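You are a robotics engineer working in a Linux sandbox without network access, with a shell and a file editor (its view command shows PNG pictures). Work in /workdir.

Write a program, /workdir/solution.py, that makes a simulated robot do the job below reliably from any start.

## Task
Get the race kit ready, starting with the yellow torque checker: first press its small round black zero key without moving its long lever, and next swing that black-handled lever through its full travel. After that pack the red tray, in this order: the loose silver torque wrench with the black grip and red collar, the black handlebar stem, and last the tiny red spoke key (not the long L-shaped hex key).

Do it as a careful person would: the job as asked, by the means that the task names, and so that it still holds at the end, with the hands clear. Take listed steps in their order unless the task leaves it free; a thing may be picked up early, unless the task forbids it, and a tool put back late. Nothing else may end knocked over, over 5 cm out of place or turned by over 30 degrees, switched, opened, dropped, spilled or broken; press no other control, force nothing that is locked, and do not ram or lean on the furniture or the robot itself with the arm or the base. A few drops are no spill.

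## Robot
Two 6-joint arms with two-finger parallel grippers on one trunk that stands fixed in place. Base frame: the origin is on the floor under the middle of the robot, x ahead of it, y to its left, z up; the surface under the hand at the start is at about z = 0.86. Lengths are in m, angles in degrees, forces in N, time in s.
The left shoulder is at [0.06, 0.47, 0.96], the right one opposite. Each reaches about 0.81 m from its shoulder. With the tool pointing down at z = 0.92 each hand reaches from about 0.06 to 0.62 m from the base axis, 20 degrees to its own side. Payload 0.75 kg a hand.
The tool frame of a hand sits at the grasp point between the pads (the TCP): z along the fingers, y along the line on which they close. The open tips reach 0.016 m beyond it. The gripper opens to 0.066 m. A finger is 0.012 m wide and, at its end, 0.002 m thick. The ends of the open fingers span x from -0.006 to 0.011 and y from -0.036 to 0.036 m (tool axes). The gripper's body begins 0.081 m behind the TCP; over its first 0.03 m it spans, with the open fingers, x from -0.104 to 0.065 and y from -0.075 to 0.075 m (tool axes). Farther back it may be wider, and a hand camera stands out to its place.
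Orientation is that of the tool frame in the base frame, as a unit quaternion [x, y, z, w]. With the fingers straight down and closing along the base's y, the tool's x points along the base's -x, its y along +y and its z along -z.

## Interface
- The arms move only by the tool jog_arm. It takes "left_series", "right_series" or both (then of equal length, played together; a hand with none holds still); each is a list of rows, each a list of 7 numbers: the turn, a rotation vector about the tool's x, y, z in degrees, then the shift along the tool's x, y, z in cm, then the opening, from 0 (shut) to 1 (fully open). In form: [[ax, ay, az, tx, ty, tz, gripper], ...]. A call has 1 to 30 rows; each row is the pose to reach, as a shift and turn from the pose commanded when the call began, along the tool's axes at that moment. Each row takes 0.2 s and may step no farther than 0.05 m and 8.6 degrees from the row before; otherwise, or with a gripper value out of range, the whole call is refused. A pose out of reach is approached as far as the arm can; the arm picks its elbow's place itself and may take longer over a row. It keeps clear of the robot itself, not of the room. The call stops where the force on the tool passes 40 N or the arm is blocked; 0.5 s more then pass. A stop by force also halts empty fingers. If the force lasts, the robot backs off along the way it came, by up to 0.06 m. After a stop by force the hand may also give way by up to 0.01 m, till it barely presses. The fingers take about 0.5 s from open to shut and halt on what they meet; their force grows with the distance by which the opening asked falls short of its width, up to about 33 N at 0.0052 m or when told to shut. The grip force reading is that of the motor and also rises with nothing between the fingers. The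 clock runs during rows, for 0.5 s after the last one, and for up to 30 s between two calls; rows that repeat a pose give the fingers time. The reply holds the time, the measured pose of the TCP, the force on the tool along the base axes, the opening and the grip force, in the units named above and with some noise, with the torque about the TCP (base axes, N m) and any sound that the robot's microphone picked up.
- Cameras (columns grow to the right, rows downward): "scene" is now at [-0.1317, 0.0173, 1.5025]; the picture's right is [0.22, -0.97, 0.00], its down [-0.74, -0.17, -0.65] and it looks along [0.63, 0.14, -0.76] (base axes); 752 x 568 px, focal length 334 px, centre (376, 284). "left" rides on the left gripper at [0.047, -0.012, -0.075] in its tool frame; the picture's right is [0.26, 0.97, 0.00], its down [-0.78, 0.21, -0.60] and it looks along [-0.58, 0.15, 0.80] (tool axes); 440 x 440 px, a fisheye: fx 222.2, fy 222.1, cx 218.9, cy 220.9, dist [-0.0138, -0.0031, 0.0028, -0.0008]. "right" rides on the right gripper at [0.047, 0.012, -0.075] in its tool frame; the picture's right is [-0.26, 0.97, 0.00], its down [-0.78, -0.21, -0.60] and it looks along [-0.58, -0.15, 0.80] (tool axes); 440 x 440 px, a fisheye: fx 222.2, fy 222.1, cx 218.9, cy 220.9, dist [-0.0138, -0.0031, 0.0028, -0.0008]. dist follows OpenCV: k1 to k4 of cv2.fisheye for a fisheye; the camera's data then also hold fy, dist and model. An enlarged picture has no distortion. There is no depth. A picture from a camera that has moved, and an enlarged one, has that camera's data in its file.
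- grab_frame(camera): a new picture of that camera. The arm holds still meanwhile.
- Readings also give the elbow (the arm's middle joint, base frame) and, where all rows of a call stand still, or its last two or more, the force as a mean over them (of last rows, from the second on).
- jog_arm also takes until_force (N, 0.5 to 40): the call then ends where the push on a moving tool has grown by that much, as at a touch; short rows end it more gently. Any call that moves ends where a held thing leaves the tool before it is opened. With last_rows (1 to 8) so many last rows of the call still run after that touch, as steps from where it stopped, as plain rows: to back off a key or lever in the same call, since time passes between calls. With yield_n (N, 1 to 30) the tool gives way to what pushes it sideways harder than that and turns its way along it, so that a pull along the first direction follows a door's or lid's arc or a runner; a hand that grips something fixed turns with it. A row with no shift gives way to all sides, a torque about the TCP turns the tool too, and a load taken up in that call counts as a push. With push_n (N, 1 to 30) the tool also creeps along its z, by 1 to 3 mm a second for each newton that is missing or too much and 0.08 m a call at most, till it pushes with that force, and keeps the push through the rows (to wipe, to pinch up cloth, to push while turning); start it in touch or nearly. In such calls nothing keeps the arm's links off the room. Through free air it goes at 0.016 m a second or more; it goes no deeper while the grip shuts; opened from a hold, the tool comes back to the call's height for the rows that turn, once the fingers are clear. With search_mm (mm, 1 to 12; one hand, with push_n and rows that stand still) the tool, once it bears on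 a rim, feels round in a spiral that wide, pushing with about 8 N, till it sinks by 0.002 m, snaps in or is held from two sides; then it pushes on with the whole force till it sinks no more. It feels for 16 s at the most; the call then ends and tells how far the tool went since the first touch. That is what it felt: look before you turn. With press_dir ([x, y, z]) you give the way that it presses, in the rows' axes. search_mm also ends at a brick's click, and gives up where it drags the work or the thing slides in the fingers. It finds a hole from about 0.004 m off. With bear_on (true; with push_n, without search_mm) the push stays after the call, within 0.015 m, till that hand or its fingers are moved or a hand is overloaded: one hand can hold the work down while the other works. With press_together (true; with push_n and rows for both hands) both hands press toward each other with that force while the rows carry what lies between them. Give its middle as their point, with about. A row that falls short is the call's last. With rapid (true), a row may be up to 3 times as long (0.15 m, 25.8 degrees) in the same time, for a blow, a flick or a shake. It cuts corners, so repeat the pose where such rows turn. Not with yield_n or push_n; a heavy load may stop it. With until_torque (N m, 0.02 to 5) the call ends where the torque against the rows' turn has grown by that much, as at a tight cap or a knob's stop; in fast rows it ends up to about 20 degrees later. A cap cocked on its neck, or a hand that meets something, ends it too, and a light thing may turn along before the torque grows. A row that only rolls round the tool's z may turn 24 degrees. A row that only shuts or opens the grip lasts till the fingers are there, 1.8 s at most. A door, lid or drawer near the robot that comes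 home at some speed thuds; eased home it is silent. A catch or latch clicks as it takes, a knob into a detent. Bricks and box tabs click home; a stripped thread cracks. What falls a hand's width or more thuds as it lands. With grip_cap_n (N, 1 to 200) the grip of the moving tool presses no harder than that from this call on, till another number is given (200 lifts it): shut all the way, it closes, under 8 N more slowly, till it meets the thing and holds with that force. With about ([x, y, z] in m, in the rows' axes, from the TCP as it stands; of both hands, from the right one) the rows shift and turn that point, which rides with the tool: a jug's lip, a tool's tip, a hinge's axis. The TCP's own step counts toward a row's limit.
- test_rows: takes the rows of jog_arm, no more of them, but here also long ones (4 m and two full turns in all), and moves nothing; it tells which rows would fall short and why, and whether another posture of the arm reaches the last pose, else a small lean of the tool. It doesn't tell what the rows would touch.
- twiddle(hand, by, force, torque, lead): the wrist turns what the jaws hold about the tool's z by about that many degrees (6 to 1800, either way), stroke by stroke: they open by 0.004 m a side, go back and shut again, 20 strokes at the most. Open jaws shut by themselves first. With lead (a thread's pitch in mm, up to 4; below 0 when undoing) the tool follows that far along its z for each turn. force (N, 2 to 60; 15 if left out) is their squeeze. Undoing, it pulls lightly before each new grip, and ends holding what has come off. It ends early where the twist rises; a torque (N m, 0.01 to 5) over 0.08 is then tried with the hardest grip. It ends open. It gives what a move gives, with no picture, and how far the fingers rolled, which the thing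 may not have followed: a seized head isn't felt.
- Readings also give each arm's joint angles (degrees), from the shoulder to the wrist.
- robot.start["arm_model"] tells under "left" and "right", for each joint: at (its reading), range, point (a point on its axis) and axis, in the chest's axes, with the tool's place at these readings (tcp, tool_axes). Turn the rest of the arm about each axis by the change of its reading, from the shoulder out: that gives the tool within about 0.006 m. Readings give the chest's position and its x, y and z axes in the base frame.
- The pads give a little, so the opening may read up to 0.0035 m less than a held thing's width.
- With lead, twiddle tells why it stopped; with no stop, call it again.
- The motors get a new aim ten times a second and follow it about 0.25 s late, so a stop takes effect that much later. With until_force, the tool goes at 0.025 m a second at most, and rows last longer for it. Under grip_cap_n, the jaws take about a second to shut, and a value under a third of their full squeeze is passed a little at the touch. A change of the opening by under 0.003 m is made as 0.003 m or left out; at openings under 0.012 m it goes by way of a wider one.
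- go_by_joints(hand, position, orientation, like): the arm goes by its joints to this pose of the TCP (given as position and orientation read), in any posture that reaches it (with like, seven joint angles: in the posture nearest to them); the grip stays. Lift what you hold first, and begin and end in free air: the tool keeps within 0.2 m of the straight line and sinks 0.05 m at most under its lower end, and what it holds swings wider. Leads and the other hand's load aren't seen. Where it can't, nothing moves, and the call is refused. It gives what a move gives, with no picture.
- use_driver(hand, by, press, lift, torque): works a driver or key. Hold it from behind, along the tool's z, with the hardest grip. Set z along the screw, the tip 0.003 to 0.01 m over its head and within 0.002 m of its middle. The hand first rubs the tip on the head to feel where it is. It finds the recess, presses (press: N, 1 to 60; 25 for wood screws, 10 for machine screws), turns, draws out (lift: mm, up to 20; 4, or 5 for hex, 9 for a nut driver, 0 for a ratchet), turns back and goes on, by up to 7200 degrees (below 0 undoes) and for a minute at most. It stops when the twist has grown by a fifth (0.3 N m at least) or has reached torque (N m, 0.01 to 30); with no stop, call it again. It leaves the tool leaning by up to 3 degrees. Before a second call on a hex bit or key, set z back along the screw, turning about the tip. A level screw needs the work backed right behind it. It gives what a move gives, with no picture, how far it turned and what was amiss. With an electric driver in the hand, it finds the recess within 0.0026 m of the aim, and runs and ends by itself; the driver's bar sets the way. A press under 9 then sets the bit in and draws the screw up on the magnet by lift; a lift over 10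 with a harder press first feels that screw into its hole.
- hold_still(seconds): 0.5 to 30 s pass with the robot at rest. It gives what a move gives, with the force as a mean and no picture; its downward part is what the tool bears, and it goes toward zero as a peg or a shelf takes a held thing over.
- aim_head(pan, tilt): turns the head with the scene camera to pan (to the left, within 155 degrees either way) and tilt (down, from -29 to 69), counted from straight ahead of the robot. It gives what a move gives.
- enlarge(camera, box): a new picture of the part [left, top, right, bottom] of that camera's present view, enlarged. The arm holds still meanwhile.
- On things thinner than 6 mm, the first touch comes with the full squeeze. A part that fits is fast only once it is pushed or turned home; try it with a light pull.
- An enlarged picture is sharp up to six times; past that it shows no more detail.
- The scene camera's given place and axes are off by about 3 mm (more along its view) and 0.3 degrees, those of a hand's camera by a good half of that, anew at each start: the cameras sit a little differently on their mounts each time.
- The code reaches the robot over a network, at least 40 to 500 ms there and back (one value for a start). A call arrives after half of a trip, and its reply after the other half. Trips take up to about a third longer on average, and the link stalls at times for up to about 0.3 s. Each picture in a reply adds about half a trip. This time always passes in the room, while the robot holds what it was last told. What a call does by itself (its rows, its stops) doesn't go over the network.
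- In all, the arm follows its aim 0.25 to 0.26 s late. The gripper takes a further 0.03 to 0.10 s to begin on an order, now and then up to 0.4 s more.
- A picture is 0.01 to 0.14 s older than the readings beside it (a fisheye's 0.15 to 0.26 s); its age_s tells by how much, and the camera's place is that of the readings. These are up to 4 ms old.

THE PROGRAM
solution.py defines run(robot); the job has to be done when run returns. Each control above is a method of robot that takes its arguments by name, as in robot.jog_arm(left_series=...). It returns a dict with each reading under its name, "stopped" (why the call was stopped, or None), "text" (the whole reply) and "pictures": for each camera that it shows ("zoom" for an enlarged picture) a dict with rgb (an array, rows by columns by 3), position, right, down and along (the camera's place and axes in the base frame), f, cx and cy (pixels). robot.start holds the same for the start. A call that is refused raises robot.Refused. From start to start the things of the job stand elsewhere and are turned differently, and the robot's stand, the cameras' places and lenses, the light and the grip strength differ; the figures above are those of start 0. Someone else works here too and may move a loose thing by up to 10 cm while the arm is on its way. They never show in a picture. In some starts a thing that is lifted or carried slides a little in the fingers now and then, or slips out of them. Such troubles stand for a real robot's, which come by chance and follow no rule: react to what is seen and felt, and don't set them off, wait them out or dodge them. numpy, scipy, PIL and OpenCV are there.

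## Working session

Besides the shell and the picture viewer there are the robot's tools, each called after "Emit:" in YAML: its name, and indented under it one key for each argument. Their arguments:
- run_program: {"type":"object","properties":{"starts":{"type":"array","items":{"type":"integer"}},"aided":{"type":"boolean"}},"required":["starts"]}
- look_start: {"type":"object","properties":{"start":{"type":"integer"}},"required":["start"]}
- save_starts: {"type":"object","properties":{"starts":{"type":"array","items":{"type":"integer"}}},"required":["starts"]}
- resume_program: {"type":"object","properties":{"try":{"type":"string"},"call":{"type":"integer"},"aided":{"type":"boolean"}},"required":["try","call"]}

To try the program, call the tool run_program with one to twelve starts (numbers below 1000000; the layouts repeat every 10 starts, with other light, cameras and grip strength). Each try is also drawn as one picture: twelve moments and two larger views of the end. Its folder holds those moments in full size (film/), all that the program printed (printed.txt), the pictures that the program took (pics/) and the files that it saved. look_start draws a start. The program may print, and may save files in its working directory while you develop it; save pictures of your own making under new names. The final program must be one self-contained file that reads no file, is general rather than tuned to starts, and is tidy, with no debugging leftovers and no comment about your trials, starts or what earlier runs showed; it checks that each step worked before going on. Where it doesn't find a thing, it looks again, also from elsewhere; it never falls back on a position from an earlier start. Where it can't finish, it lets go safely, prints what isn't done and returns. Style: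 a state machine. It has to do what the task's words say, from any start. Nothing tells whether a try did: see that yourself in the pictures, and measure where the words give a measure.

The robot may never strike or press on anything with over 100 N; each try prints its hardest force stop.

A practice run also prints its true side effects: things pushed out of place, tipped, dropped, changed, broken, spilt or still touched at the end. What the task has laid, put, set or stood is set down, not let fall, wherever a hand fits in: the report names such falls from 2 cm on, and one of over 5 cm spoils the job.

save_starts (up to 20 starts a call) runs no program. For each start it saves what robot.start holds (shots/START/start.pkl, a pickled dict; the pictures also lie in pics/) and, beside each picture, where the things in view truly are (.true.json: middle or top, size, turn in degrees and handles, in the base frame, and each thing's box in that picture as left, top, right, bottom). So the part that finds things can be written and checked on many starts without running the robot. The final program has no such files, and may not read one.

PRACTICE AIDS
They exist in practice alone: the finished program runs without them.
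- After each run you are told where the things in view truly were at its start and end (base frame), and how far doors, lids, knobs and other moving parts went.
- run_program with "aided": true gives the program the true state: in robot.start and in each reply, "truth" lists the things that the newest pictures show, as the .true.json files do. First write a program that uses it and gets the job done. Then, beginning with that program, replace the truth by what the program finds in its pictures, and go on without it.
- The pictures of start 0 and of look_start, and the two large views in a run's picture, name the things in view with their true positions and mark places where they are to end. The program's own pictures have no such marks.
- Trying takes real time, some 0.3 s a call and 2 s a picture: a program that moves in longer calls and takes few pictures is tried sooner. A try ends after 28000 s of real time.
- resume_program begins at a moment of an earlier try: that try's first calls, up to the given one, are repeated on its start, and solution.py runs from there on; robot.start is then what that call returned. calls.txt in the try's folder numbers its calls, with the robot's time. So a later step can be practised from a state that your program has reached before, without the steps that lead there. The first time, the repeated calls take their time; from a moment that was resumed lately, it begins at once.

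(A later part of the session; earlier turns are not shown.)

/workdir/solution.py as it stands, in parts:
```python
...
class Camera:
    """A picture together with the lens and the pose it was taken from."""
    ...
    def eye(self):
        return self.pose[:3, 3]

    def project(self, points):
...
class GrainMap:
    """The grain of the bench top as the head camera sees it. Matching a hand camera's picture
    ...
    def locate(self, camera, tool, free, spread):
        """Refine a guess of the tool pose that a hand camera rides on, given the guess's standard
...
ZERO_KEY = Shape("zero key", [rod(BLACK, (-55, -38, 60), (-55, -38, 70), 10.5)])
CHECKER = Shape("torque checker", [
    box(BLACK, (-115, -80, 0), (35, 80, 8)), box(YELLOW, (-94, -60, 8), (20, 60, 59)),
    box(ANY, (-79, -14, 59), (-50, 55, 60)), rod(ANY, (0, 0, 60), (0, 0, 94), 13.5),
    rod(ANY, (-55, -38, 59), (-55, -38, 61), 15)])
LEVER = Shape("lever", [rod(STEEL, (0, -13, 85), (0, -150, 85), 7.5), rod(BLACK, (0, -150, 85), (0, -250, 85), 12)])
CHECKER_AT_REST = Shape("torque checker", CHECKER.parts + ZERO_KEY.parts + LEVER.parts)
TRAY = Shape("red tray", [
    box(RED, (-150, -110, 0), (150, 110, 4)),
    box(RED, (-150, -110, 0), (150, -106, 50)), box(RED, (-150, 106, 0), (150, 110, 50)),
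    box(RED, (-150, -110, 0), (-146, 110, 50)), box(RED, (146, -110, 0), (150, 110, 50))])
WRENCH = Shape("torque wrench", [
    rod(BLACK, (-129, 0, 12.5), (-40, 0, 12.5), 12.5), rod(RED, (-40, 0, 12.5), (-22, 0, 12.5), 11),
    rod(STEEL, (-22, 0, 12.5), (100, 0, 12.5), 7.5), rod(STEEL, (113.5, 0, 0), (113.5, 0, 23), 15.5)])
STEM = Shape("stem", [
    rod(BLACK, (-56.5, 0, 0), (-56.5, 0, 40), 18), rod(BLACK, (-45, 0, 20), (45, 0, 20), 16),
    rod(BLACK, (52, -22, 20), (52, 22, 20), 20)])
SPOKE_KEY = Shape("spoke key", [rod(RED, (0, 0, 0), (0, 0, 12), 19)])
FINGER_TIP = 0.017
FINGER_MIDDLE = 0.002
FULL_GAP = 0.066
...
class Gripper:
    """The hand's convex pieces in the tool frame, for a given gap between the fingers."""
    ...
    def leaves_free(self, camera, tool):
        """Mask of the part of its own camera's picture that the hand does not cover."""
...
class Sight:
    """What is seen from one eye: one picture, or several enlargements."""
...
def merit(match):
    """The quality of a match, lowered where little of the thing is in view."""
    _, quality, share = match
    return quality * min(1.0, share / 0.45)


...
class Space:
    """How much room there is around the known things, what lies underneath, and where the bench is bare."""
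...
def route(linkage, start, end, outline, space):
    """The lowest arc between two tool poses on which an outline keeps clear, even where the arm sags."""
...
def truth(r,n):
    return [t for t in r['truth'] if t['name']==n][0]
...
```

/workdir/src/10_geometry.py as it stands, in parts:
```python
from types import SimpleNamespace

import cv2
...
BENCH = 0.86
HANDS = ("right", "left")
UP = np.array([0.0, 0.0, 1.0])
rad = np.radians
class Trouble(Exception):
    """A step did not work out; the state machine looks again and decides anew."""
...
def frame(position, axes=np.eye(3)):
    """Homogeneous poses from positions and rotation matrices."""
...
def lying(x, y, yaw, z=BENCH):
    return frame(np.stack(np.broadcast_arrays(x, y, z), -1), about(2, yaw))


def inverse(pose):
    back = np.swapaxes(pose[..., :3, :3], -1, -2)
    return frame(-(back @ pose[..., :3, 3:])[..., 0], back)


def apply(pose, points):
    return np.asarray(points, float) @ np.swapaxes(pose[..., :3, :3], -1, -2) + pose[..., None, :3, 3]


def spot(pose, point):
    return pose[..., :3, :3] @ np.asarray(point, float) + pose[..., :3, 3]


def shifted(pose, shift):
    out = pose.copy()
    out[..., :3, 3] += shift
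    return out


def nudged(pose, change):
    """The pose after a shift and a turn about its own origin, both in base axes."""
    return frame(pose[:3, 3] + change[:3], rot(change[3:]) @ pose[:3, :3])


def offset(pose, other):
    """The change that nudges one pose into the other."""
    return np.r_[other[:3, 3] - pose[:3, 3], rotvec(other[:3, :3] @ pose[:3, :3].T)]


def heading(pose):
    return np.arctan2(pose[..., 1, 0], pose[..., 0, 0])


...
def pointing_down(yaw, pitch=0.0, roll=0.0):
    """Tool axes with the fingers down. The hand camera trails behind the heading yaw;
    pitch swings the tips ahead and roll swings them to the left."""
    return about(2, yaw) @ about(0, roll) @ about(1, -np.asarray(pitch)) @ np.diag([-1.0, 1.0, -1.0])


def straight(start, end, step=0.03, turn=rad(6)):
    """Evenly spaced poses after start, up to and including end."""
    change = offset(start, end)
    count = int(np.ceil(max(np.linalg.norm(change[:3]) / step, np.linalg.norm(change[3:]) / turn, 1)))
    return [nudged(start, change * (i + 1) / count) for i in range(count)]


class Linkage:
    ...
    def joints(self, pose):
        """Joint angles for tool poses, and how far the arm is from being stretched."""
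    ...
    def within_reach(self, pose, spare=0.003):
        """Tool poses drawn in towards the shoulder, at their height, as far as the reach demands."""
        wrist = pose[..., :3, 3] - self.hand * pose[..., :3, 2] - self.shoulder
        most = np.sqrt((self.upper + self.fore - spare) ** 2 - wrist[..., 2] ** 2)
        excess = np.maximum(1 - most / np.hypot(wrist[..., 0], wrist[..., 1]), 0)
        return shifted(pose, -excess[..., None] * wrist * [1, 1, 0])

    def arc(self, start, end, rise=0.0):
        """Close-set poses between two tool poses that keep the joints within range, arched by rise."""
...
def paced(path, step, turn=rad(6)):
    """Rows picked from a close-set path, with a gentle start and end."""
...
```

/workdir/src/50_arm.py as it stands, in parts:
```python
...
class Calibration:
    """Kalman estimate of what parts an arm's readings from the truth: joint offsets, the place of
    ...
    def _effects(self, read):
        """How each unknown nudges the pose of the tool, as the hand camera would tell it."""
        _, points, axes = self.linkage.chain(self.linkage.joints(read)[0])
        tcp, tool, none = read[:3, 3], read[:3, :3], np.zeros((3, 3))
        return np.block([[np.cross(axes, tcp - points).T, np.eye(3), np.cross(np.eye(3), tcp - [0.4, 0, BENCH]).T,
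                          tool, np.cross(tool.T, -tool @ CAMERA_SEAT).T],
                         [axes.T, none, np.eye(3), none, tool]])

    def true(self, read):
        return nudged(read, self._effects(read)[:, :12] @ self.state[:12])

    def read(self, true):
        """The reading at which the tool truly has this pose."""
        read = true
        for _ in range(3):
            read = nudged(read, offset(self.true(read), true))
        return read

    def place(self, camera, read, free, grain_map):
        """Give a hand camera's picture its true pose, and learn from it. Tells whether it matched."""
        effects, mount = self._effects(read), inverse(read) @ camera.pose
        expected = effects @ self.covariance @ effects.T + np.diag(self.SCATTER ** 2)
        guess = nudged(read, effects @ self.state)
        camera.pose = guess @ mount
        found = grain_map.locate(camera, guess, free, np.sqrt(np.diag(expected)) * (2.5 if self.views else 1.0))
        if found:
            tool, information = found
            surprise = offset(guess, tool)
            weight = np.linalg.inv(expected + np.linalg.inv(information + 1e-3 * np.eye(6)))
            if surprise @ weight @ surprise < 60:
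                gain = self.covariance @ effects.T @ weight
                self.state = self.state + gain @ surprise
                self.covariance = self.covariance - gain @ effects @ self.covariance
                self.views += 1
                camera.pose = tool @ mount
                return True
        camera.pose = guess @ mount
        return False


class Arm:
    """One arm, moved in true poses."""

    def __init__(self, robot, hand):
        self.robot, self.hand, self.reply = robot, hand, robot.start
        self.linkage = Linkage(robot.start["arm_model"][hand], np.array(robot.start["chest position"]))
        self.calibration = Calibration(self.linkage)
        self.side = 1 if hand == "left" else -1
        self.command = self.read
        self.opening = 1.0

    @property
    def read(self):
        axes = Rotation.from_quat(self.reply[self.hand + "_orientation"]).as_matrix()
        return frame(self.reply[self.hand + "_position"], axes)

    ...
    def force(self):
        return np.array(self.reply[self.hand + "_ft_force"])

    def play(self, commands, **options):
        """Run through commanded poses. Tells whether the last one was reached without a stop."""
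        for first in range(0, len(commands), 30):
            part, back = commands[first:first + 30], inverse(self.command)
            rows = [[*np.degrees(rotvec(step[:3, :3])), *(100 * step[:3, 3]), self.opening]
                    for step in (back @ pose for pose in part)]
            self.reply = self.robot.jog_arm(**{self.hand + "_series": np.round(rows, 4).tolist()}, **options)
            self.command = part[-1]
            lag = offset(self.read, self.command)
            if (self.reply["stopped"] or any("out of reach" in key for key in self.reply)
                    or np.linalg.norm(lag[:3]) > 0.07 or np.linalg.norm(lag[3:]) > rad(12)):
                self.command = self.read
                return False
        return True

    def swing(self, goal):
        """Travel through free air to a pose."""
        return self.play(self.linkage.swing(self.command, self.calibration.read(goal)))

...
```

View /workdir/view/a.png

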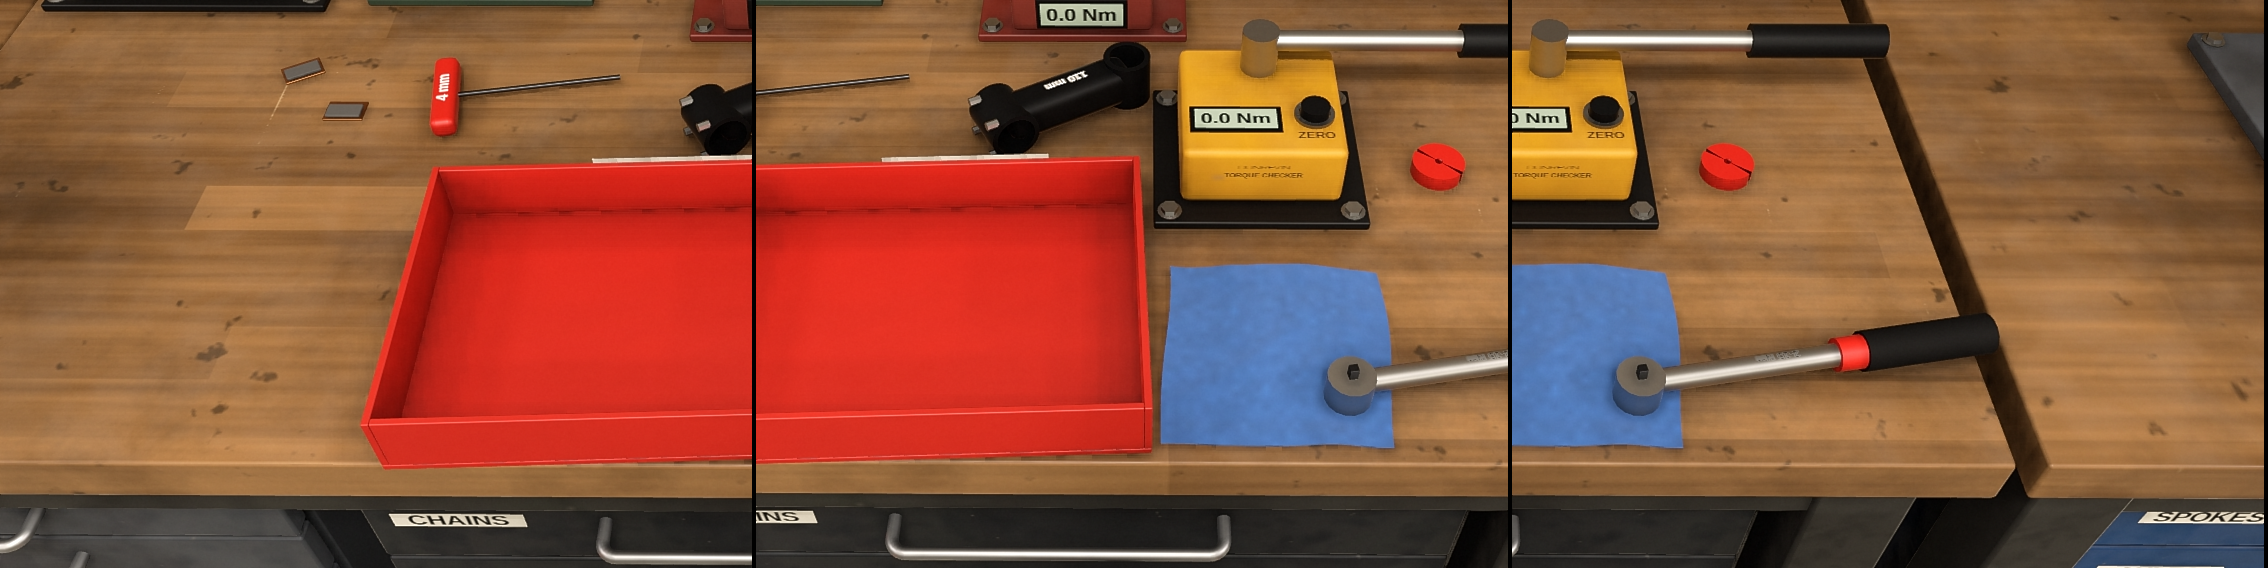

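```bash
cd /workdir; python3 - <<'E'
import re
s=open('src/50_arm.py').read()
a=s.index("    def place(self, camera")
b=s.index("class Arm:")
s=s[:a]+'''    def place(self, camera, read, free, grain_map):
        """Learn from a hand camera's picture, and give it its true pose. Tells whether it matched the map."""
        effects, mount = self._effects(read), inverse(read) @ camera.pose
        expected = effects @ self.covariance @ effects.T + np.diag(self.SCATTER ** 2)
        guess = nudged(read, effects @ self.state)
        camera.pose = guess @ mount
        found = grain_map.locate(camera, guess, free, np.sqrt(np.diag(expected)) * (2.5 if self.views else 1.0))
        matched = False
        if found:
            surprise = offset(guess, found[0])
            weight = np.linalg.inv(expected + np.linalg.inv(found[1] + 1e-3 * np.eye(6)))
            matched = surprise @ weight @ surprise < 60
        if matched:
            gain = self.covariance @ effects.T @ weight
            self.state = self.state + gain @ surprise
            self.covariance = self.covariance - gain @ effects @ self.covariance
            self.views += 1
        camera.pose = nudged(read, effects @ self.state) @ mount
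        return matched


'''+s[b:]
a=s.index("    def swing(self, goal)")
s=s[:a]+'''    def follow(self, path, **options):
        """Run through true poses, commanding ahead of them by as much as the soft joints now trail."""
        lead = offset(self.read, self.command)
        return self.play([nudged(self.calibration.read(pose), lead) for pose in path], **options)

    def move(self, goal, step=0.012, **options):
        """Go straight to a pose."""
        return self.follow(straight(self.pose, goal, step, rad(4)), **options)

    def settle(self, goal, within=0.002, tries=4):
        """Go straight to a pose and close in on it. Returns the distance left."""
        for _ in range(tries):
            error = offset(self.pose, goal)
            if np.linalg.norm(error[:3]) < within and np.linalg.norm(error[3:]) < rad(2):
                break
            self.move(goal)
        return np.linalg.norm(offset(self.pose, goal)[:3])

    def travel(self, path, step=0.03):
        """Follow a close-set path through free air, with the lead going over into one that makes up for sag."""
        poses = paced(path, step)
        lead, sag = offset(self.read, self.command), np.r_[self.SAG * UP, 0, 0, 0]
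        return self.play([nudged(self.calibration.read(pose), sag + (lead - sag) * 0.5 ** (i + 1))
                          for i, pose in enumerate(poses)])

    def grip(self, gap):
        self.opening = float(np.clip(gap / FULL_GAP, 0, 1))
        return self.play([self.command] * 4)

    def rest(self, seconds=0.5):
        self.reply = self.robot.hold_still(seconds=seconds)

    def look(self, grain_map):
        """What the hand camera sees past the fingers, from its true pose."""
        self.rest()
        camera = Camera(self.robot.grab_frame(camera=self.hand)["pictures"][self.hand])
        free = Gripper(self.gap).leaves_free(camera, self.read)
        self.calibration.place(camera, self.read, free, grain_map)
        return Sight([camera], free)
'''
s=s.replace('''    """One arm, moved in true poses."""
''','''    """One arm, moved in true poses."""

    SAG = 0.012
''')
s=s.replace('''        for first in range(0, len(commands), 30):
''','''        commands = self.linkage.within_reach(np.array(commands))
        for first in range(0, len(commands), 30):
''')
open('src/50_arm.py','w').write(s)
s=open('src/10_geometry.py').read()
s=s.replace("from types import SimpleNamespace\n","from enum import Enum, auto\nfrom types import SimpleNamespace\n")
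open('src/10_geometry.py','w').write(s)
E
cat > src/60_job.py <<'E'


# ---------------------------------------------------------------- the job

LEVER_TRAVEL = rad(30)
LEVER_HOLD = frame([0, -0.235, 0.085], pointing_down(rad(90), rad(27), rad(-30)))
BENCH_AREA = ((0.19, -0.50), (0.70, 0.50))
GOOD_MATCH = 0.5


class State(Enum):
    PREPARE = auto()
    SURVEY = auto()
    PRESS_ZERO = auto()
    SWING_LEVER = auto()
    FINISH = auto()


class Job:
    """The state machine. Each state is a method that returns the next state."""

    def __init__(self, robot):
        self.robot = robot
        self.arms = [Arm(robot, hand) for hand in HANDS]
        self.places = {}
        self.zeroed = self.swung = False
        self.scene = self.sight = self.grain_map = None

    def run(self):
        state = State.PREPARE
        while state is not None:
            state = getattr(self, state.name.lower())()

    # ------------------------------------------------------------ helpers

    def others(self, *left_out):
        return [(shape, pose) for shape, pose in self.places.items() if shape not in left_out]

    def space(self, *left_out):
        return Space(self.others(*left_out), self.grain_map, self.scene.eye)

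    def enlarged(self, points):
        """An enlargement by the head camera of where some points appear."""
        pixels = self.scene.project(points)
        size = np.array(self.scene.rgb.shape[1::-1])
        corners = np.clip([pixels.min(0), pixels.max(0)], 0, size - 1)
        return Camera(self.robot.enlarge(camera="scene", box=[int(v) for v in corners.ravel()])["pictures"]["zoom"])

    def go(self, arm, goal, outline=None, space=None):
        """Travel to a pose over the known things."""
        outline = Gripper(arm.gap).outline if outline is None else outline
        for step in (0.03, 0.015, 0.015):
            path = route(arm.linkage, arm.pose, goal, outline, space or self.space()) if self.places else arm.linkage.arc(arm.pose, goal)
            if arm.travel(path, step):
                return
        raise Trouble(f"the {arm.hand} arm does not get through")

    def park(self, arm):
        goal = frame([0.22, 0.5 * arm.side, 1.12], pointing_down(0))
        if np.linalg.norm(offset(arm.pose, goal)[:3]) > 0.04:
            self.go(arm, goal)

    def calibrate(self, arm):
        """Show the hand camera the bench from several poses until its true pose is known."""
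        for x, y, z, yaw, pitch in ((0.27, 0.33, 1.06, 20, 5), (0.30, 0.28, 1.03, -90, 10), (0.33, 0.10, 1.05, -30, 15),
                                    (0.30, 0.22, 1.03, 0, 0), (0.36, 0.25, 1.04, -50, 10), (0.26, 0.30, 1.02, -20, 15)):
            if arm.calibration.views < 3:
                self.go(arm, frame([x, y * arm.side, z], pointing_down(rad(yaw * arm.side), rad(pitch))))
                arm.look(self.grain_map)
        self.park(arm)
        if arm.calibration.views < 2:
            raise Trouble(f"the {arm.hand} hand cannot find itself over the bench")

    def nearer_arm(self, point):
        return min(self.arms, key=lambda arm: np.linalg.norm(point - arm.linkage.shoulder))

    # ------------------------------------------------------------ states

    def prepare(self):
        self.robot.aim_head(pan=0, tilt=48)
        self.scene = Camera(self.robot.grab_frame(camera="scene")["pictures"]["scene"])
        return State.SURVEY

    def survey(self):
        for arm in self.arms:
            self.park(arm)
        tiles = [self.enlarged([[x, y + dy, BENCH] for x in (0.18, 0.78) for dy in (-0.18, 0.18)]) for y in (0, -0.33, 0.33)]
        self.sight, self.grain_map = Sight(tiles), GrainMap(tiles)
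        self.places = {}
        for shape in (CHECKER_AT_REST, TRAY, WRENCH, STEM, SPOKE_KEY):
            match = find(shape, self.sight, self.others(), *BENCH_AREA)
            if merit(match) > GOOD_MATCH:
                self.places[shape] = match[0]
        for arm in self.arms:
            self.calibrate(arm)
        if not self.zeroed:
            return State.PRESS_ZERO
        if not self.swung:
            return State.SWING_LEVER
        return State.FINISH

    def press_zero(self):
        """Press the zero key with shut fingers, from the side away from the lever, until it clicks."""
        checker = self.places[CHECKER_AT_REST]
        key = spot(checker, ZERO_KEY.middle + [0, 0, 0.005])
        arm = self.nearer_arm(key)
        axes = checker[:3, :3] @ pointing_down(rad(-40 * arm.side), rad(15))
        touch = frame(key - axes @ [FINGER_MIDDLE, 0, FINGER_TIP], axes)
        arm.grip(0)
        self.go(arm, shifted(touch, 0.06 * UP))
        sight = arm.look(self.grain_map)
        seen = fit(CHECKER_AT_REST, checker, [sight], self.others(CHECKER_AT_REST), (0, 1))[0]
        touch = seen @ inverse(checker) @ touch
        for height in (0.035, 0.018, 0.008):
            arm.move(shifted(touch, height * UP))
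        light = arm.force[2]
        for _ in range(12):
            goal = touch.copy()
            goal[2, 3] = arm.pose[2, 3] - 0.004
            went = arm.move(goal)
            if "click" in arm.reply.get("heard", ""):
                self.zeroed = True
                arm.move(shifted(arm.pose, -0.003 * UP))
                break
            if not went or arm.force[2] - light > 28:
                break
        arm.settle(shifted(touch, 0.06 * UP), 0.01)
        if not self.zeroed:
            raise Trouble("the zero key did not click")
        return State.SWING_LEVER

    def lever_angle(self, checker, guess):
        """How far the lever has swung, as the head camera sees it."""
        swept = apply(checker @ lying(0, 0, -np.array([0, LEVER_TRAVEL]), 0), LEVER.corners).reshape(-1, 3)
        sight = Sight([self.enlarged(np.vstack([swept - 0.02, swept + 0.02]))])
        arm = self.nearer_arm(spot(checker, LEVER.middle))
        pose = fit(LEVER, checker @ lying(0, 0, -guess, 0), [sight], [(CHECKER, checker), (Gripper(arm.gap), arm.pose)], (5,), checker)[0]
        return -heading(inverse(checker) @ pose)

    def swing_lever(self):
        """Take the sprung lever by its handle, draw it round to its stop and ease it back."""
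        checker = self.places[CHECKER_AT_REST]
        arm = self.nearer_arm(spot(checker, LEVER_HOLD[:3, 3]))

        def held_at(angle):
            return checker @ lying(0, 0, -angle, 0) @ LEVER_HOLD

        def turned():
            x, y, _ = spot(inverse(checker), arm.pose[:3, 3])
            return np.arctan2(-x, -y)

        back = -LEVER_HOLD[:3, 2] @ checker[:3, :3].T
        self.go(arm, shifted(held_at(0), 0.07 * back), Gripper(FULL_GAP).outline)
        arm.grip(FULL_GAP)
        arm.look(self.grain_map)
        for distance in (0.04, 0.015, 0):
            arm.move(shifted(held_at(0), distance * back))
        arm.grip(0)
        if not 0.015 < arm.gap < 0.028:
            raise Trouble("the lever's handle is not in the fingers")
        angle = 0.0
        for _ in range(14):
            before = turned()
            step = rad(5) if before < LEVER_TRAVEL - rad(7) else rad(2)
            went = arm.follow([held_at(before + step * share) for share in (0.33, 0.67, 1)])
            if before > LEVER_TRAVEL - rad(7):
                angle = self.lever_angle(checker, turned())
                if not went or turned() - before < rad(0.4):
                    break
        self.swung = angle > LEVER_TRAVEL - rad(1.5)
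        for _ in range(5):
            now = turned()
            if now < rad(1):
                break
            arm.follow([held_at(a) for a in np.linspace(now, 0, int(now / rad(2)) + 2)[1:]])
        arm.grip(FULL_GAP)
        arm.settle(shifted(held_at(0), 0.07 * back), 0.012)
        return State.FINISH

    def finish(self):
        for arm in self.arms:
            self.park(arm)
        return None


def run(robot):
    Job(robot).run()
E
cat > dev/devtools.py <<'E'


import pickle, sys, time, traceback
np.set_printoptions(suppress=True,linewidth=250,precision=1)
LOG=[]
def note(*a): LOG.append(' '.join(str(x) for x in a))
class Rec:
    """dev only: records every call"""
    def __init__(s,robot): s.robot=robot; s.start=robot.start; s.Refused=robot.Refused; s.log=[]; s.tag=None; s.truth={}; s.clock=0
    def __getattr__(s,n):
        def f(**k):
            r=getattr(s.robot,n)(**k); s.log.append((n,s.tag,k,r,None)); s.clock=r.get('clock',s.clock)
            for t in r.get('truth',[]): s.truth[t['name']]=t
            return r
        return f
    def save(s):
        for n,t,k,r,_ in s.log:
            for p in r.get('pictures',{}).values():
                if not isinstance(p['rgb'],bytes): p['rgb']=cv2.imencode('.webp',p['rgb'],[cv2.IMWRITE_WEBP_QUALITY,101])[1].tobytes() if 0 else None
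        pickle.dump((s.start,s.log),open('log.pkl','wb')); open('log.txt','w').write('\n'.join(LOG)+'\n')
REC=None
def where(d=2):
    f=sys._getframe(d); out=[]
    while f and f.f_code.co_name not in('run',):
        if not f.f_code.co_name.startswith(('<','_w')): out.append(f.f_code.co_name)
        f=f.f_back
    return '/'.join(out[::-1])
def _wrap_play(orig):
    def _wplay(a,commands,**o):
        goal=commands[-1]; p0=a.pose; ok=orig(a,commands,**o); r=a.reply; l=offset(goal,a.read); p=a.pose
        now={n.split()[-1]:t['now'] for n,t in ((t['name'],t) for t in r.get('truth',[])) if t.get('now')}
        note('#%d t%.0f'%(len(REC.log),r['clock']),where(),a.hand[0],'n%d'%len(commands),'pos',p[:3,3]*1e3,'lag',l[:3]*1e3,np.degrees(l[3:]),'F',a.force,'gap %.1f'%(a.gap*1e3),'spare %.0f'%(a.linkage.joints(a.read)[1]*1e3),'' if ok else 'STOP '+str(r['stopped'] or [k for k in r if 'reach' in k])[:110],r.get('heard',''),now or '')
        return ok
    return _wplay
Arm.play=_wrap_play(Arm.play)
def _wrap_place(orig):
    def _wplace(c,camera,read,free,gm):
        b=c.true(read); ok=orig(c,camera,read,free,gm); d=offset(b,c.true(read))
        note('#%d   look'%len(REC.log),'matched' if ok else 'NO MATCH','shift',d[:3]*1e3,np.degrees(d[3:])); return ok
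    return _wplace
Calibration.place=_wrap_place(Calibration.place)
NAMES={'torque wrench':'torque wrench','stem':'stem','spoke key':'spoke key','red tray':'red race tray'}
def tell(kind,shape,before,res):
    p,q,v=res; t=REC.truth.get(NAMES.get(shape.name)); s=''
    if t: s='truth err %s yaw %s tilt %s'%((spot(p,shape.middle)-t['centre'])*1e3,t.get('yaw'),t.get('tilt'))
    d='' if before is None else 'moved %s %s'%(offset(before,p)[:3]*1e3,np.degrees(offset(before,p)[3:]))
    note('#%d   %s'%(len(REC.log),kind),shape.name,p[:3,3]*1e3,'yaw %.1f tilt %.1f q%.2f v%.2f'%(np.degrees(heading(p)),np.degrees(np.arccos(min(p[2,2],1))),q,v),d,s)
_fit,_find=fit,find
def fit(shape,pose,*a,**k):
    r=_fit(shape,pose,*a,**k)
    if 'find' not in where(): tell('fit',shape,pose,r)
    return r
def find(shape,*a,**k):
    r=_find(shape,*a,**k); tell('find',shape,None,r); return r
def overlay(cam,things,rgb=None,sc=1):
    im=cv2.resize(cam.rgb if rgb is None else rgb,None,fx=sc,fy=sc,interpolation=cv2.INTER_CUBIC)
    for shape,pose in things:
        for part in shape.parts:
            P=apply(pose,part.corners); r=P-cam.eye; f=(r[:,:2]/-np.minimum(r[:,2:],-.005)).astype(np.float32); h=cv2.convexHull(f,returnPoints=False)[:,0]
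            Q=np.vstack([np.linspace(P[a],P[b],8) for a,b in zip(h,np.roll(h,-1))])
            if ((Q-cam.eye)@cam.pose[:3,2]).min()<=0 and cam.fisheye is None: continue
            cv2.polylines(im,[np.round(((np.clip(cam.project(Q),-5000,5000)+.5)*sc-.5)*16).astype(np.int32)],True,(0,255,0),1,cv2.LINE_AA,4)
    return im
def savergb(f,im): cv2.imwrite(f,np.ascontiguousarray(im[...,::-1]))
_run=run
def run(robot):
    global REC
    REC=Rec(robot); t0=time.process_time()
    try: _run(REC)
    except Exception: note(traceback.format_exc()); print(traceback.format_exc()[-600:])
    finally: note('cpu %.0f'%(time.process_time()-t0)); REC.save()
E
cat > dev/build.sh <<'E'
#!/bin/bash
cd /workdir
if [ "$1" = final ]; then cat src/*.py > solution.py; else cat src/*.py dev/devtools.py > solution.py; fi
python3 -c "import solution" && wc -l solution.py
E
chmod +x dev/build.sh; dev/build.sh; ls runs/004_start4/pics | head -20; cat runs/004_start4/pics/*zoom.json | head -30; head -20 runs/004_start4/calls.txt | cut -c1-150; du -sh runs/*; df -h /workdir | tail -1
```

```text
1292 solution.py
000_left.json
000_left.png
000_right.json
000_right.png
000_scene.json
000_scene.png
005_scene.json
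005_scene.png
006_zoom.json
006_zoom.png
007_zoom.json
007_zoom.png
008_zoom.json
008_zoom.png
012_right.json
012_right.png
016_right.json
016_right.png
020_right.json
020_right.png
{"position": [-0.1282, -0.0, 1.5048], "right": [-0.0007, -1.0, 0.0], "down": [-0.7431, 0.0005, -0.6692], "along": [0.6692, -0.0005, -0.7431], "f": 1198.3, "cx": -91.9, "cy": 249.5, "age_s": 0.04}{"position": [-0.1282, -0.0, 1.5048], "right": [-0.0007, -1.0, 0.0], "down": [-0.7431, 0.0005, -0.6692], "along": [0.6692, -0.0005, -0.7431], "f": 1191.5, "cx": 377.6, "cy": 248.1, "age_s": 0.035}{"position": [-0.1282, -0.0, 1.5048], "right": [-0.0007, -1.0, 0.0], "down": [-0.7431, 0.0005, -0.6692], "along": [0.6692, -0.0005, -0.7431], "f": 1191.5, "cx": 846.1, "cy": 248.1, "age_s": 0.023}{"position": [-0.1282, -0.0, 1.5048], "right": [-0.0007, -1.0, 0.0], "down": [-0.7431, 0.0005, -0.6692], "along": [0.6692, -0.0005, -0.7431], "f": 1829.8, "cx": 70.2, "cy": 369.2, "age_s": 0.046}{"position": [-0.1282, -0.0, 1.5048], "right": [-0.0007, -1.0, 0.0], "down": [-0.7431, 0.0005, -0.6692], "along": [0.6692, -0.0005, -0.7431], "f": 1829.8, "cx": 70.2, "cy": 369.2, "age_s": 0.018}{"position": [-0.1282, -0.0, 1.5048], "right": [-0.0007, -1.0, 0.0], "down": [-0.7431, 0.0005, -0.6692], "along": [0.6692, -0.0005, -0.7431], "f": 1829.8, "cx": 70.2, "cy": 369.2, "age_s": 0.036}{"position": [-0.1282, -0.0, 1.5048], "right": [-0.0007, -1.0, 0.0], "down": [-0.7431, 0.0005, -0.6692], "along": [0.6692, -0.0005, -0.7431], "f": 1829.8, "cx": 70.2, "cy": 369.2, "age_s": 0.02}{"position": [-0.1282, -0.0, 1.5048], "right": [-0.0007, -1.0, 0.0], "down": [-0.7431, 0.0005, -0.6692], "along": [0.6692, -0.0005, -0.7431], "f": 1829.8, "cx": 70.2, "cy": 369.2, "age_s": 0.021}{"position": [-0.1282, -0.0, 1.5048], "right": [-0.0007, -1.0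, 0.0], "down": [-0.7431, 0.0005, -0.6692], "along": [0.6692, -0.0005, -0.7431], "f": 1829.8, "cx": 70.2, "cy": 369.2, "age_s": 0.024}{"position": [-0.1282, -0.0, 1.5048], "right": [-0.0007, -1.0, 0.0], "down": [-0.7431, 0.0005, -0.6692], "along": [0.6692, -0.0005, -0.7431], "f": 1829.8, "cx": 70.2, "cy": 369.2, "age_s": 0.018}{"position": [-0.1282, -0.0, 1.5048], "right": [-0.0007, -1.0, 0.0], "down": [-0.7431, 0.0005, -0.6692], "along": [0.6692, -0.0005, -0.7431], "f": 1829.8, "cx": 70.2, "cy": 369.2, "age_s": 0.032}{"position": [-0.1282, -0.0, 1.5048], "right": [-0.0007, -1.0, 0.0], "down": [-0.7431, 0.0005, -0.6692], "along": [0.6692, -0.0005, -0.7431], "f": 1829.8, "cx": 70.2, "cy": 369.2, "age_s": 0.02}{"position": [-0.1282, -0.0, 1.5048], "right": [-0.0007, -1.0, 0.0], "down": [-0.7431, 0.0005, -0.6692], "along": [0.6692, -0.0005, -0.7431], "f": 1829.8, "cx": 70.2, "cy": 369.2, "age_s": 0.027}{"position": [-0.1282, -0.0, 1.5048], "right": [-0.0007, -1.0, 0.0], "down": [-0.7431, 0.0005, -0.6692], "along": [0.6692, -0.0005, -0.7431], "f": 1829.8, "cx": 70.2, "cy": 369.2, "age_s": 0.041}{"position": [-0.1282, -0.0, 1.5048], "right": [-0.0007, -1.0, 0.0], "down": [-0.7431, 0.0005, -0.6692], "along": [0.6692, -0.0005, -0.7431], "f": 1829.8, "cx": 70.2, "cy": 369.2, "age_s": 0.015}{"position": [-0.1282, -0.0, 1.5048], "right": [-0.0007, -1.0, 0.0], "down": [-0.7431, 0.0005, -0.6692], "along": [0.6692, -0.0005, -0.7431], "f": 1829.8, "cx": 70.2, "cy": 369.2, "age_s": 0.016}{"position": [-0.1282, -0.0, 1.5048], "right": [-0.0007, -1.0, 0.0], "down": [-0.7431, 0.0005, -0.6692], "along": [0.6692, -0.0005, -0.7431], "f": 1829.8, "cx": 70.2, "cy": 369.2, "age_s": 0.033}{"position": [-0.1282, -0.0, 1.5048], "right": [-0.0007, -1.0, 0.0], "down": [-0.7431, 0.0005, -0.6692], "along":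 [0.6692, -0.0005, -0.7431], "f": 1829.8, "cx": 70.2, "cy": 369.2, "age_s": 0.042}{"position": [-0.1282, -0.0, 1.5048], "right": [-0.0007, -1.0, 0.0], "down": [-0.7431, 0.0005, -0.6692], "along": [0.6692, -0.0005, -0.7431], "f": 1829.8, "cx": 70.2, "cy": 369.2, "age_s": 0.025}{"position": [-0.1282, -0.0, 1.5048], "right": [-0.0007, -1.0, 0.0], "down": [-0.7431, 0.0005, -0.6692], "along": [0.6692, -0.0005, -0.7431], "f": 1829.8, "cx": 70.2, "cy": 369.2, "age_s": 0.038}{"position": [-0.1282, -0.0, 1.5048], "right": [-0.0007, -1.0, 0.0], "down": [-0.7431, 0.0005, -0.6692], "along": [0.6692, -0.0005, -0.7431], "f": 3430.9, "cx": 65.8, "cy": 566.0, "age_s": 0.024}{"position": [-0.1287, -0.0002, 1.5048], "right": [-0.0007, -1.0, -0.0001], "down": [-0.7428, 0.0006, -0.6695], "along": [0.6695, -0.0004, -0.7428], "f": 3430.9, "cx": 65.8, "cy": 566.0, "age_s": 0.025}{"position": [-0.1295, -0.0006, 1.5047], "right": [-0.0007, -1.0, -0.0004], "down": [-0.7425, 0.0008, -0.6698], "along": [0.6698, -0.0002, -0.7425], "f": 3430.9, "cx": 65.8, "cy": 566.0, "age_s": 0.033}{"position": [-0.1284, -0.0, 1.5048], "right": [-0.0007, -1.0, 0.0], "down": [-0.743, 0.0005, -0.6693], "along": [0.6693, -0.0005, -0.743], "f": 3430.9, "cx": 65.8, "cy": 566.0, "age_s": 0.028}{"position": [-0.1274, 0.0001, 1.5049], "right": [-0.0007, -1.0, 0.0001], "down": [-0.7435, 0.0005, -0.6688], "along": [0.6688, -0.0005, -0.7435], "f": 1524.8, "cx": -50.1, "cy": 432.3, "age_s": 0.036}{"position": [-0.1282, -0.0, 1.5048], "right": [-0.0007, -1.0, 0.0], "down": [-0.7431, 0.0005, -0.6692], "along": [0.6692, -0.0005, -0.7431], "f": 1524.8, "cx": -50.1, "cy": 432.3, "age_s": 0.032}1 5.1 s jog_arm
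2 7.2 s jog_arm
3 8.7 s aim_head
4 9.0 s grab_frame
5 9.5 s enlarge
6 10.1 s enlarge
7 10.6 s enlarge
8 14.3 s jog_arm
9 15.7 s hold_still
10 16.0 s grab_frame
11 21.7 s jog_arm
12 23.1 s hold_still
13 23.5 s grab_frame
14 27.4 s jog_arm
15 28.8 s hold_still
16 29.1 s grab_frame
17 35.4 s jog_arm
18 35.8 s grab_frame
19 36.4 s enlarge
20 41.2 s jog_arm
29M	runs/002_start4
40M	runs/003_start1
40M	runs/003_start4
40M	runs/003_start8
83M	runs/004_start4
/dev/vda        252G  1.7G   80G   2% /
```

Emit:
run_program:
  starts: [4,2]
  aided: true

```text
start 4: the program ran to its end; ended at 123 s after 66 calls; force stops 2, the hardest at 40 N; side effects: none; picture: runs/005_start4/film.png
truly, at the start (base frame, m): torque checker zero key middle [0.48, -0.078, 0.925], slid to -0.0 (shut 0.0, open 0.004); torque checker lever middle [0.535, -0.168, 0.945], turned to 0.0 degrees (shut 0.0, open 30.0); torque wrench middle [0.3, -0.241, 0.876], turned 90.0 degrees; race tray top [0.36, 0.2, 0.864], turned 0.0 degrees; stem middle [0.535, 0.059, 0.88], turned 0.0 degrees; spoke key middle [0.4, -0.1, 0.867], turned 0.0 degrees; microfibre cloth middle [0.308, -0.043, 0.861], its own corners [[0.235, 0.036, 0.861], [0.231, -0.111, 0.863], [0.378, -0.119, 0.861], [0.382, 0.028, 0.863]], 100% lying open; brake pad middle [0.55, 0.46, 0.862], turned -90.0 degrees; red race tray middle [0.36, 0.2, 0.885], turned 0.0 degrees; hex key middle [0.571, 0.315, 0.869], turned -80.0 degrees; brake pad middle [0.6, 0.51, 0.862], turned -60.0 degrees
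truly, at the end (base frame, m): torque checker zero key middle [0.48, -0.078, 0.925], slid to -0.0 (shut 0.0, open 0.004); torque checker lever middle [0.535, -0.168, 0.945], turned to 0.1 degrees (shut 0.0, open 30.0); torque wrench middle [0.3, -0.241, 0.876], turned 90.0 degrees; race tray top [0.36, 0.2, 0.864], turned 0.0 degrees; stem middle [0.535, 0.059, 0.88], turned 0.0 degrees; spoke key middle [0.4, -0.1, 0.867], turned 0.0 degrees; red race tray middle [0.36, 0.2, 0.885], turned 0.0 degrees; clamped wheel middle [0.5, -0.76, 1.27], turned to 0.0 degrees (shut 0.0, open 360.0); brake pad middle [0.55, 0.46, 0.862], turned -90.0 degrees; hex key middle [0.571, 0.315, 0.869], turned -80.0 degrees
truly, parts that move: torque checker zero key slides from 0 (shut) to 4 (open) mm: -0 at the start, -0 to 4 on the way, -0 at the end; torque checker lever turns from 0 (shut) to 30 (open) degrees: 0 at the start, 0 to 25.5 on the way, 0.1 at the end; clamped wheel turns from 0 (shut) to 360 (open) degrees: 0 at the start, 0 to 0 on the way, 0 at the end; chains drawer slides from 0 (shut) to 470 (open) mm: 0 at the start, 0 to 0 on the way, 0 at the end; cassettes drawer slides from 0 (shut) to 470 (open) mm: 0 at the start, 0 to 0 on the way, 0 at the end

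start 2: the program ran to its end; ended at 109 s after 71 calls; force stops 2, the hardest at 40 N; side effects: none; picture: runs/005_start2/film.png
truly, at the start (base frame, m): torque checker zero key middle [0.53, -0.078, 0.925], slid to -0.0 (shut 0.0, open 0.004); torque checker lever middle [0.585, -0.168, 0.945], turned to 0.0 degrees (shut 0.0, open 30.0); torque wrench middle [0.332, -0.183, 0.876], turned -83.0 degrees; race tray top [0.41, 0.2, 0.864], turned 0.0 degrees; stem middle [0.585, 0.059, 0.88], turned 0.0 degrees; spoke key middle [0.518, -0.169, 0.866], turned -57.0 degrees; red race tray middle [0.41, 0.2, 0.885], turned 0.0 degrees; microfibre cloth middle [0.358, -0.043, 0.861], its own corners [[0.285, 0.036, 0.861], [0.281, -0.111, 0.863], [0.428, -0.119, 0.861], [0.432, 0.028, 0.863]], 100% lying open
truly, at the end (base frame, m): torque checker zero key middle [0.53, -0.078, 0.925], slid to -0.0 (shut 0.0, open 0.004); torque checker lever middle [0.585, -0.168, 0.945], turned to 0.1 degrees (shut 0.0, open 30.0); torque wrench middle [0.332, -0.183, 0.876], turned -83.0 degrees; race tray top [0.41, 0.2, 0.864], turned 0.0 degrees; stem middle [0.585, 0.059, 0.88], turned 0.0 degrees; spoke key middle [0.518, -0.169, 0.866], turned -57.0 degrees; red race tray middle [0.41, 0.2, 0.885], turned 0.0 degrees; clamped wheel middle [0.55, -0.76, 1.27], turned to 0.0 degrees (shut 0.0, open 360.0)
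truly, parts that move: torque checker zero key slides from 0 (shut) to 4 (open) mm: -0 at the start, -0 to 3.4 on the way, -0 at the end; torque checker lever turns from 0 (shut) to 30 (open) degrees: 0 at the start, 0 to 24.2 on the way, 0.1 at the end; clamped wheel turns from 0 (shut) to 360 (open) degrees: 0 at the start, 0 to 0 on the way, 0 at the end; chains drawer slides from 0 (shut) to 470 (open) mm: 0 at the start, 0 to 0 on the way, 0 at the end; cassettes drawer slides from 0 (shut) to 470 (open) mm: 0 at the start, 0 to 0 on the way, 0 at the end
```

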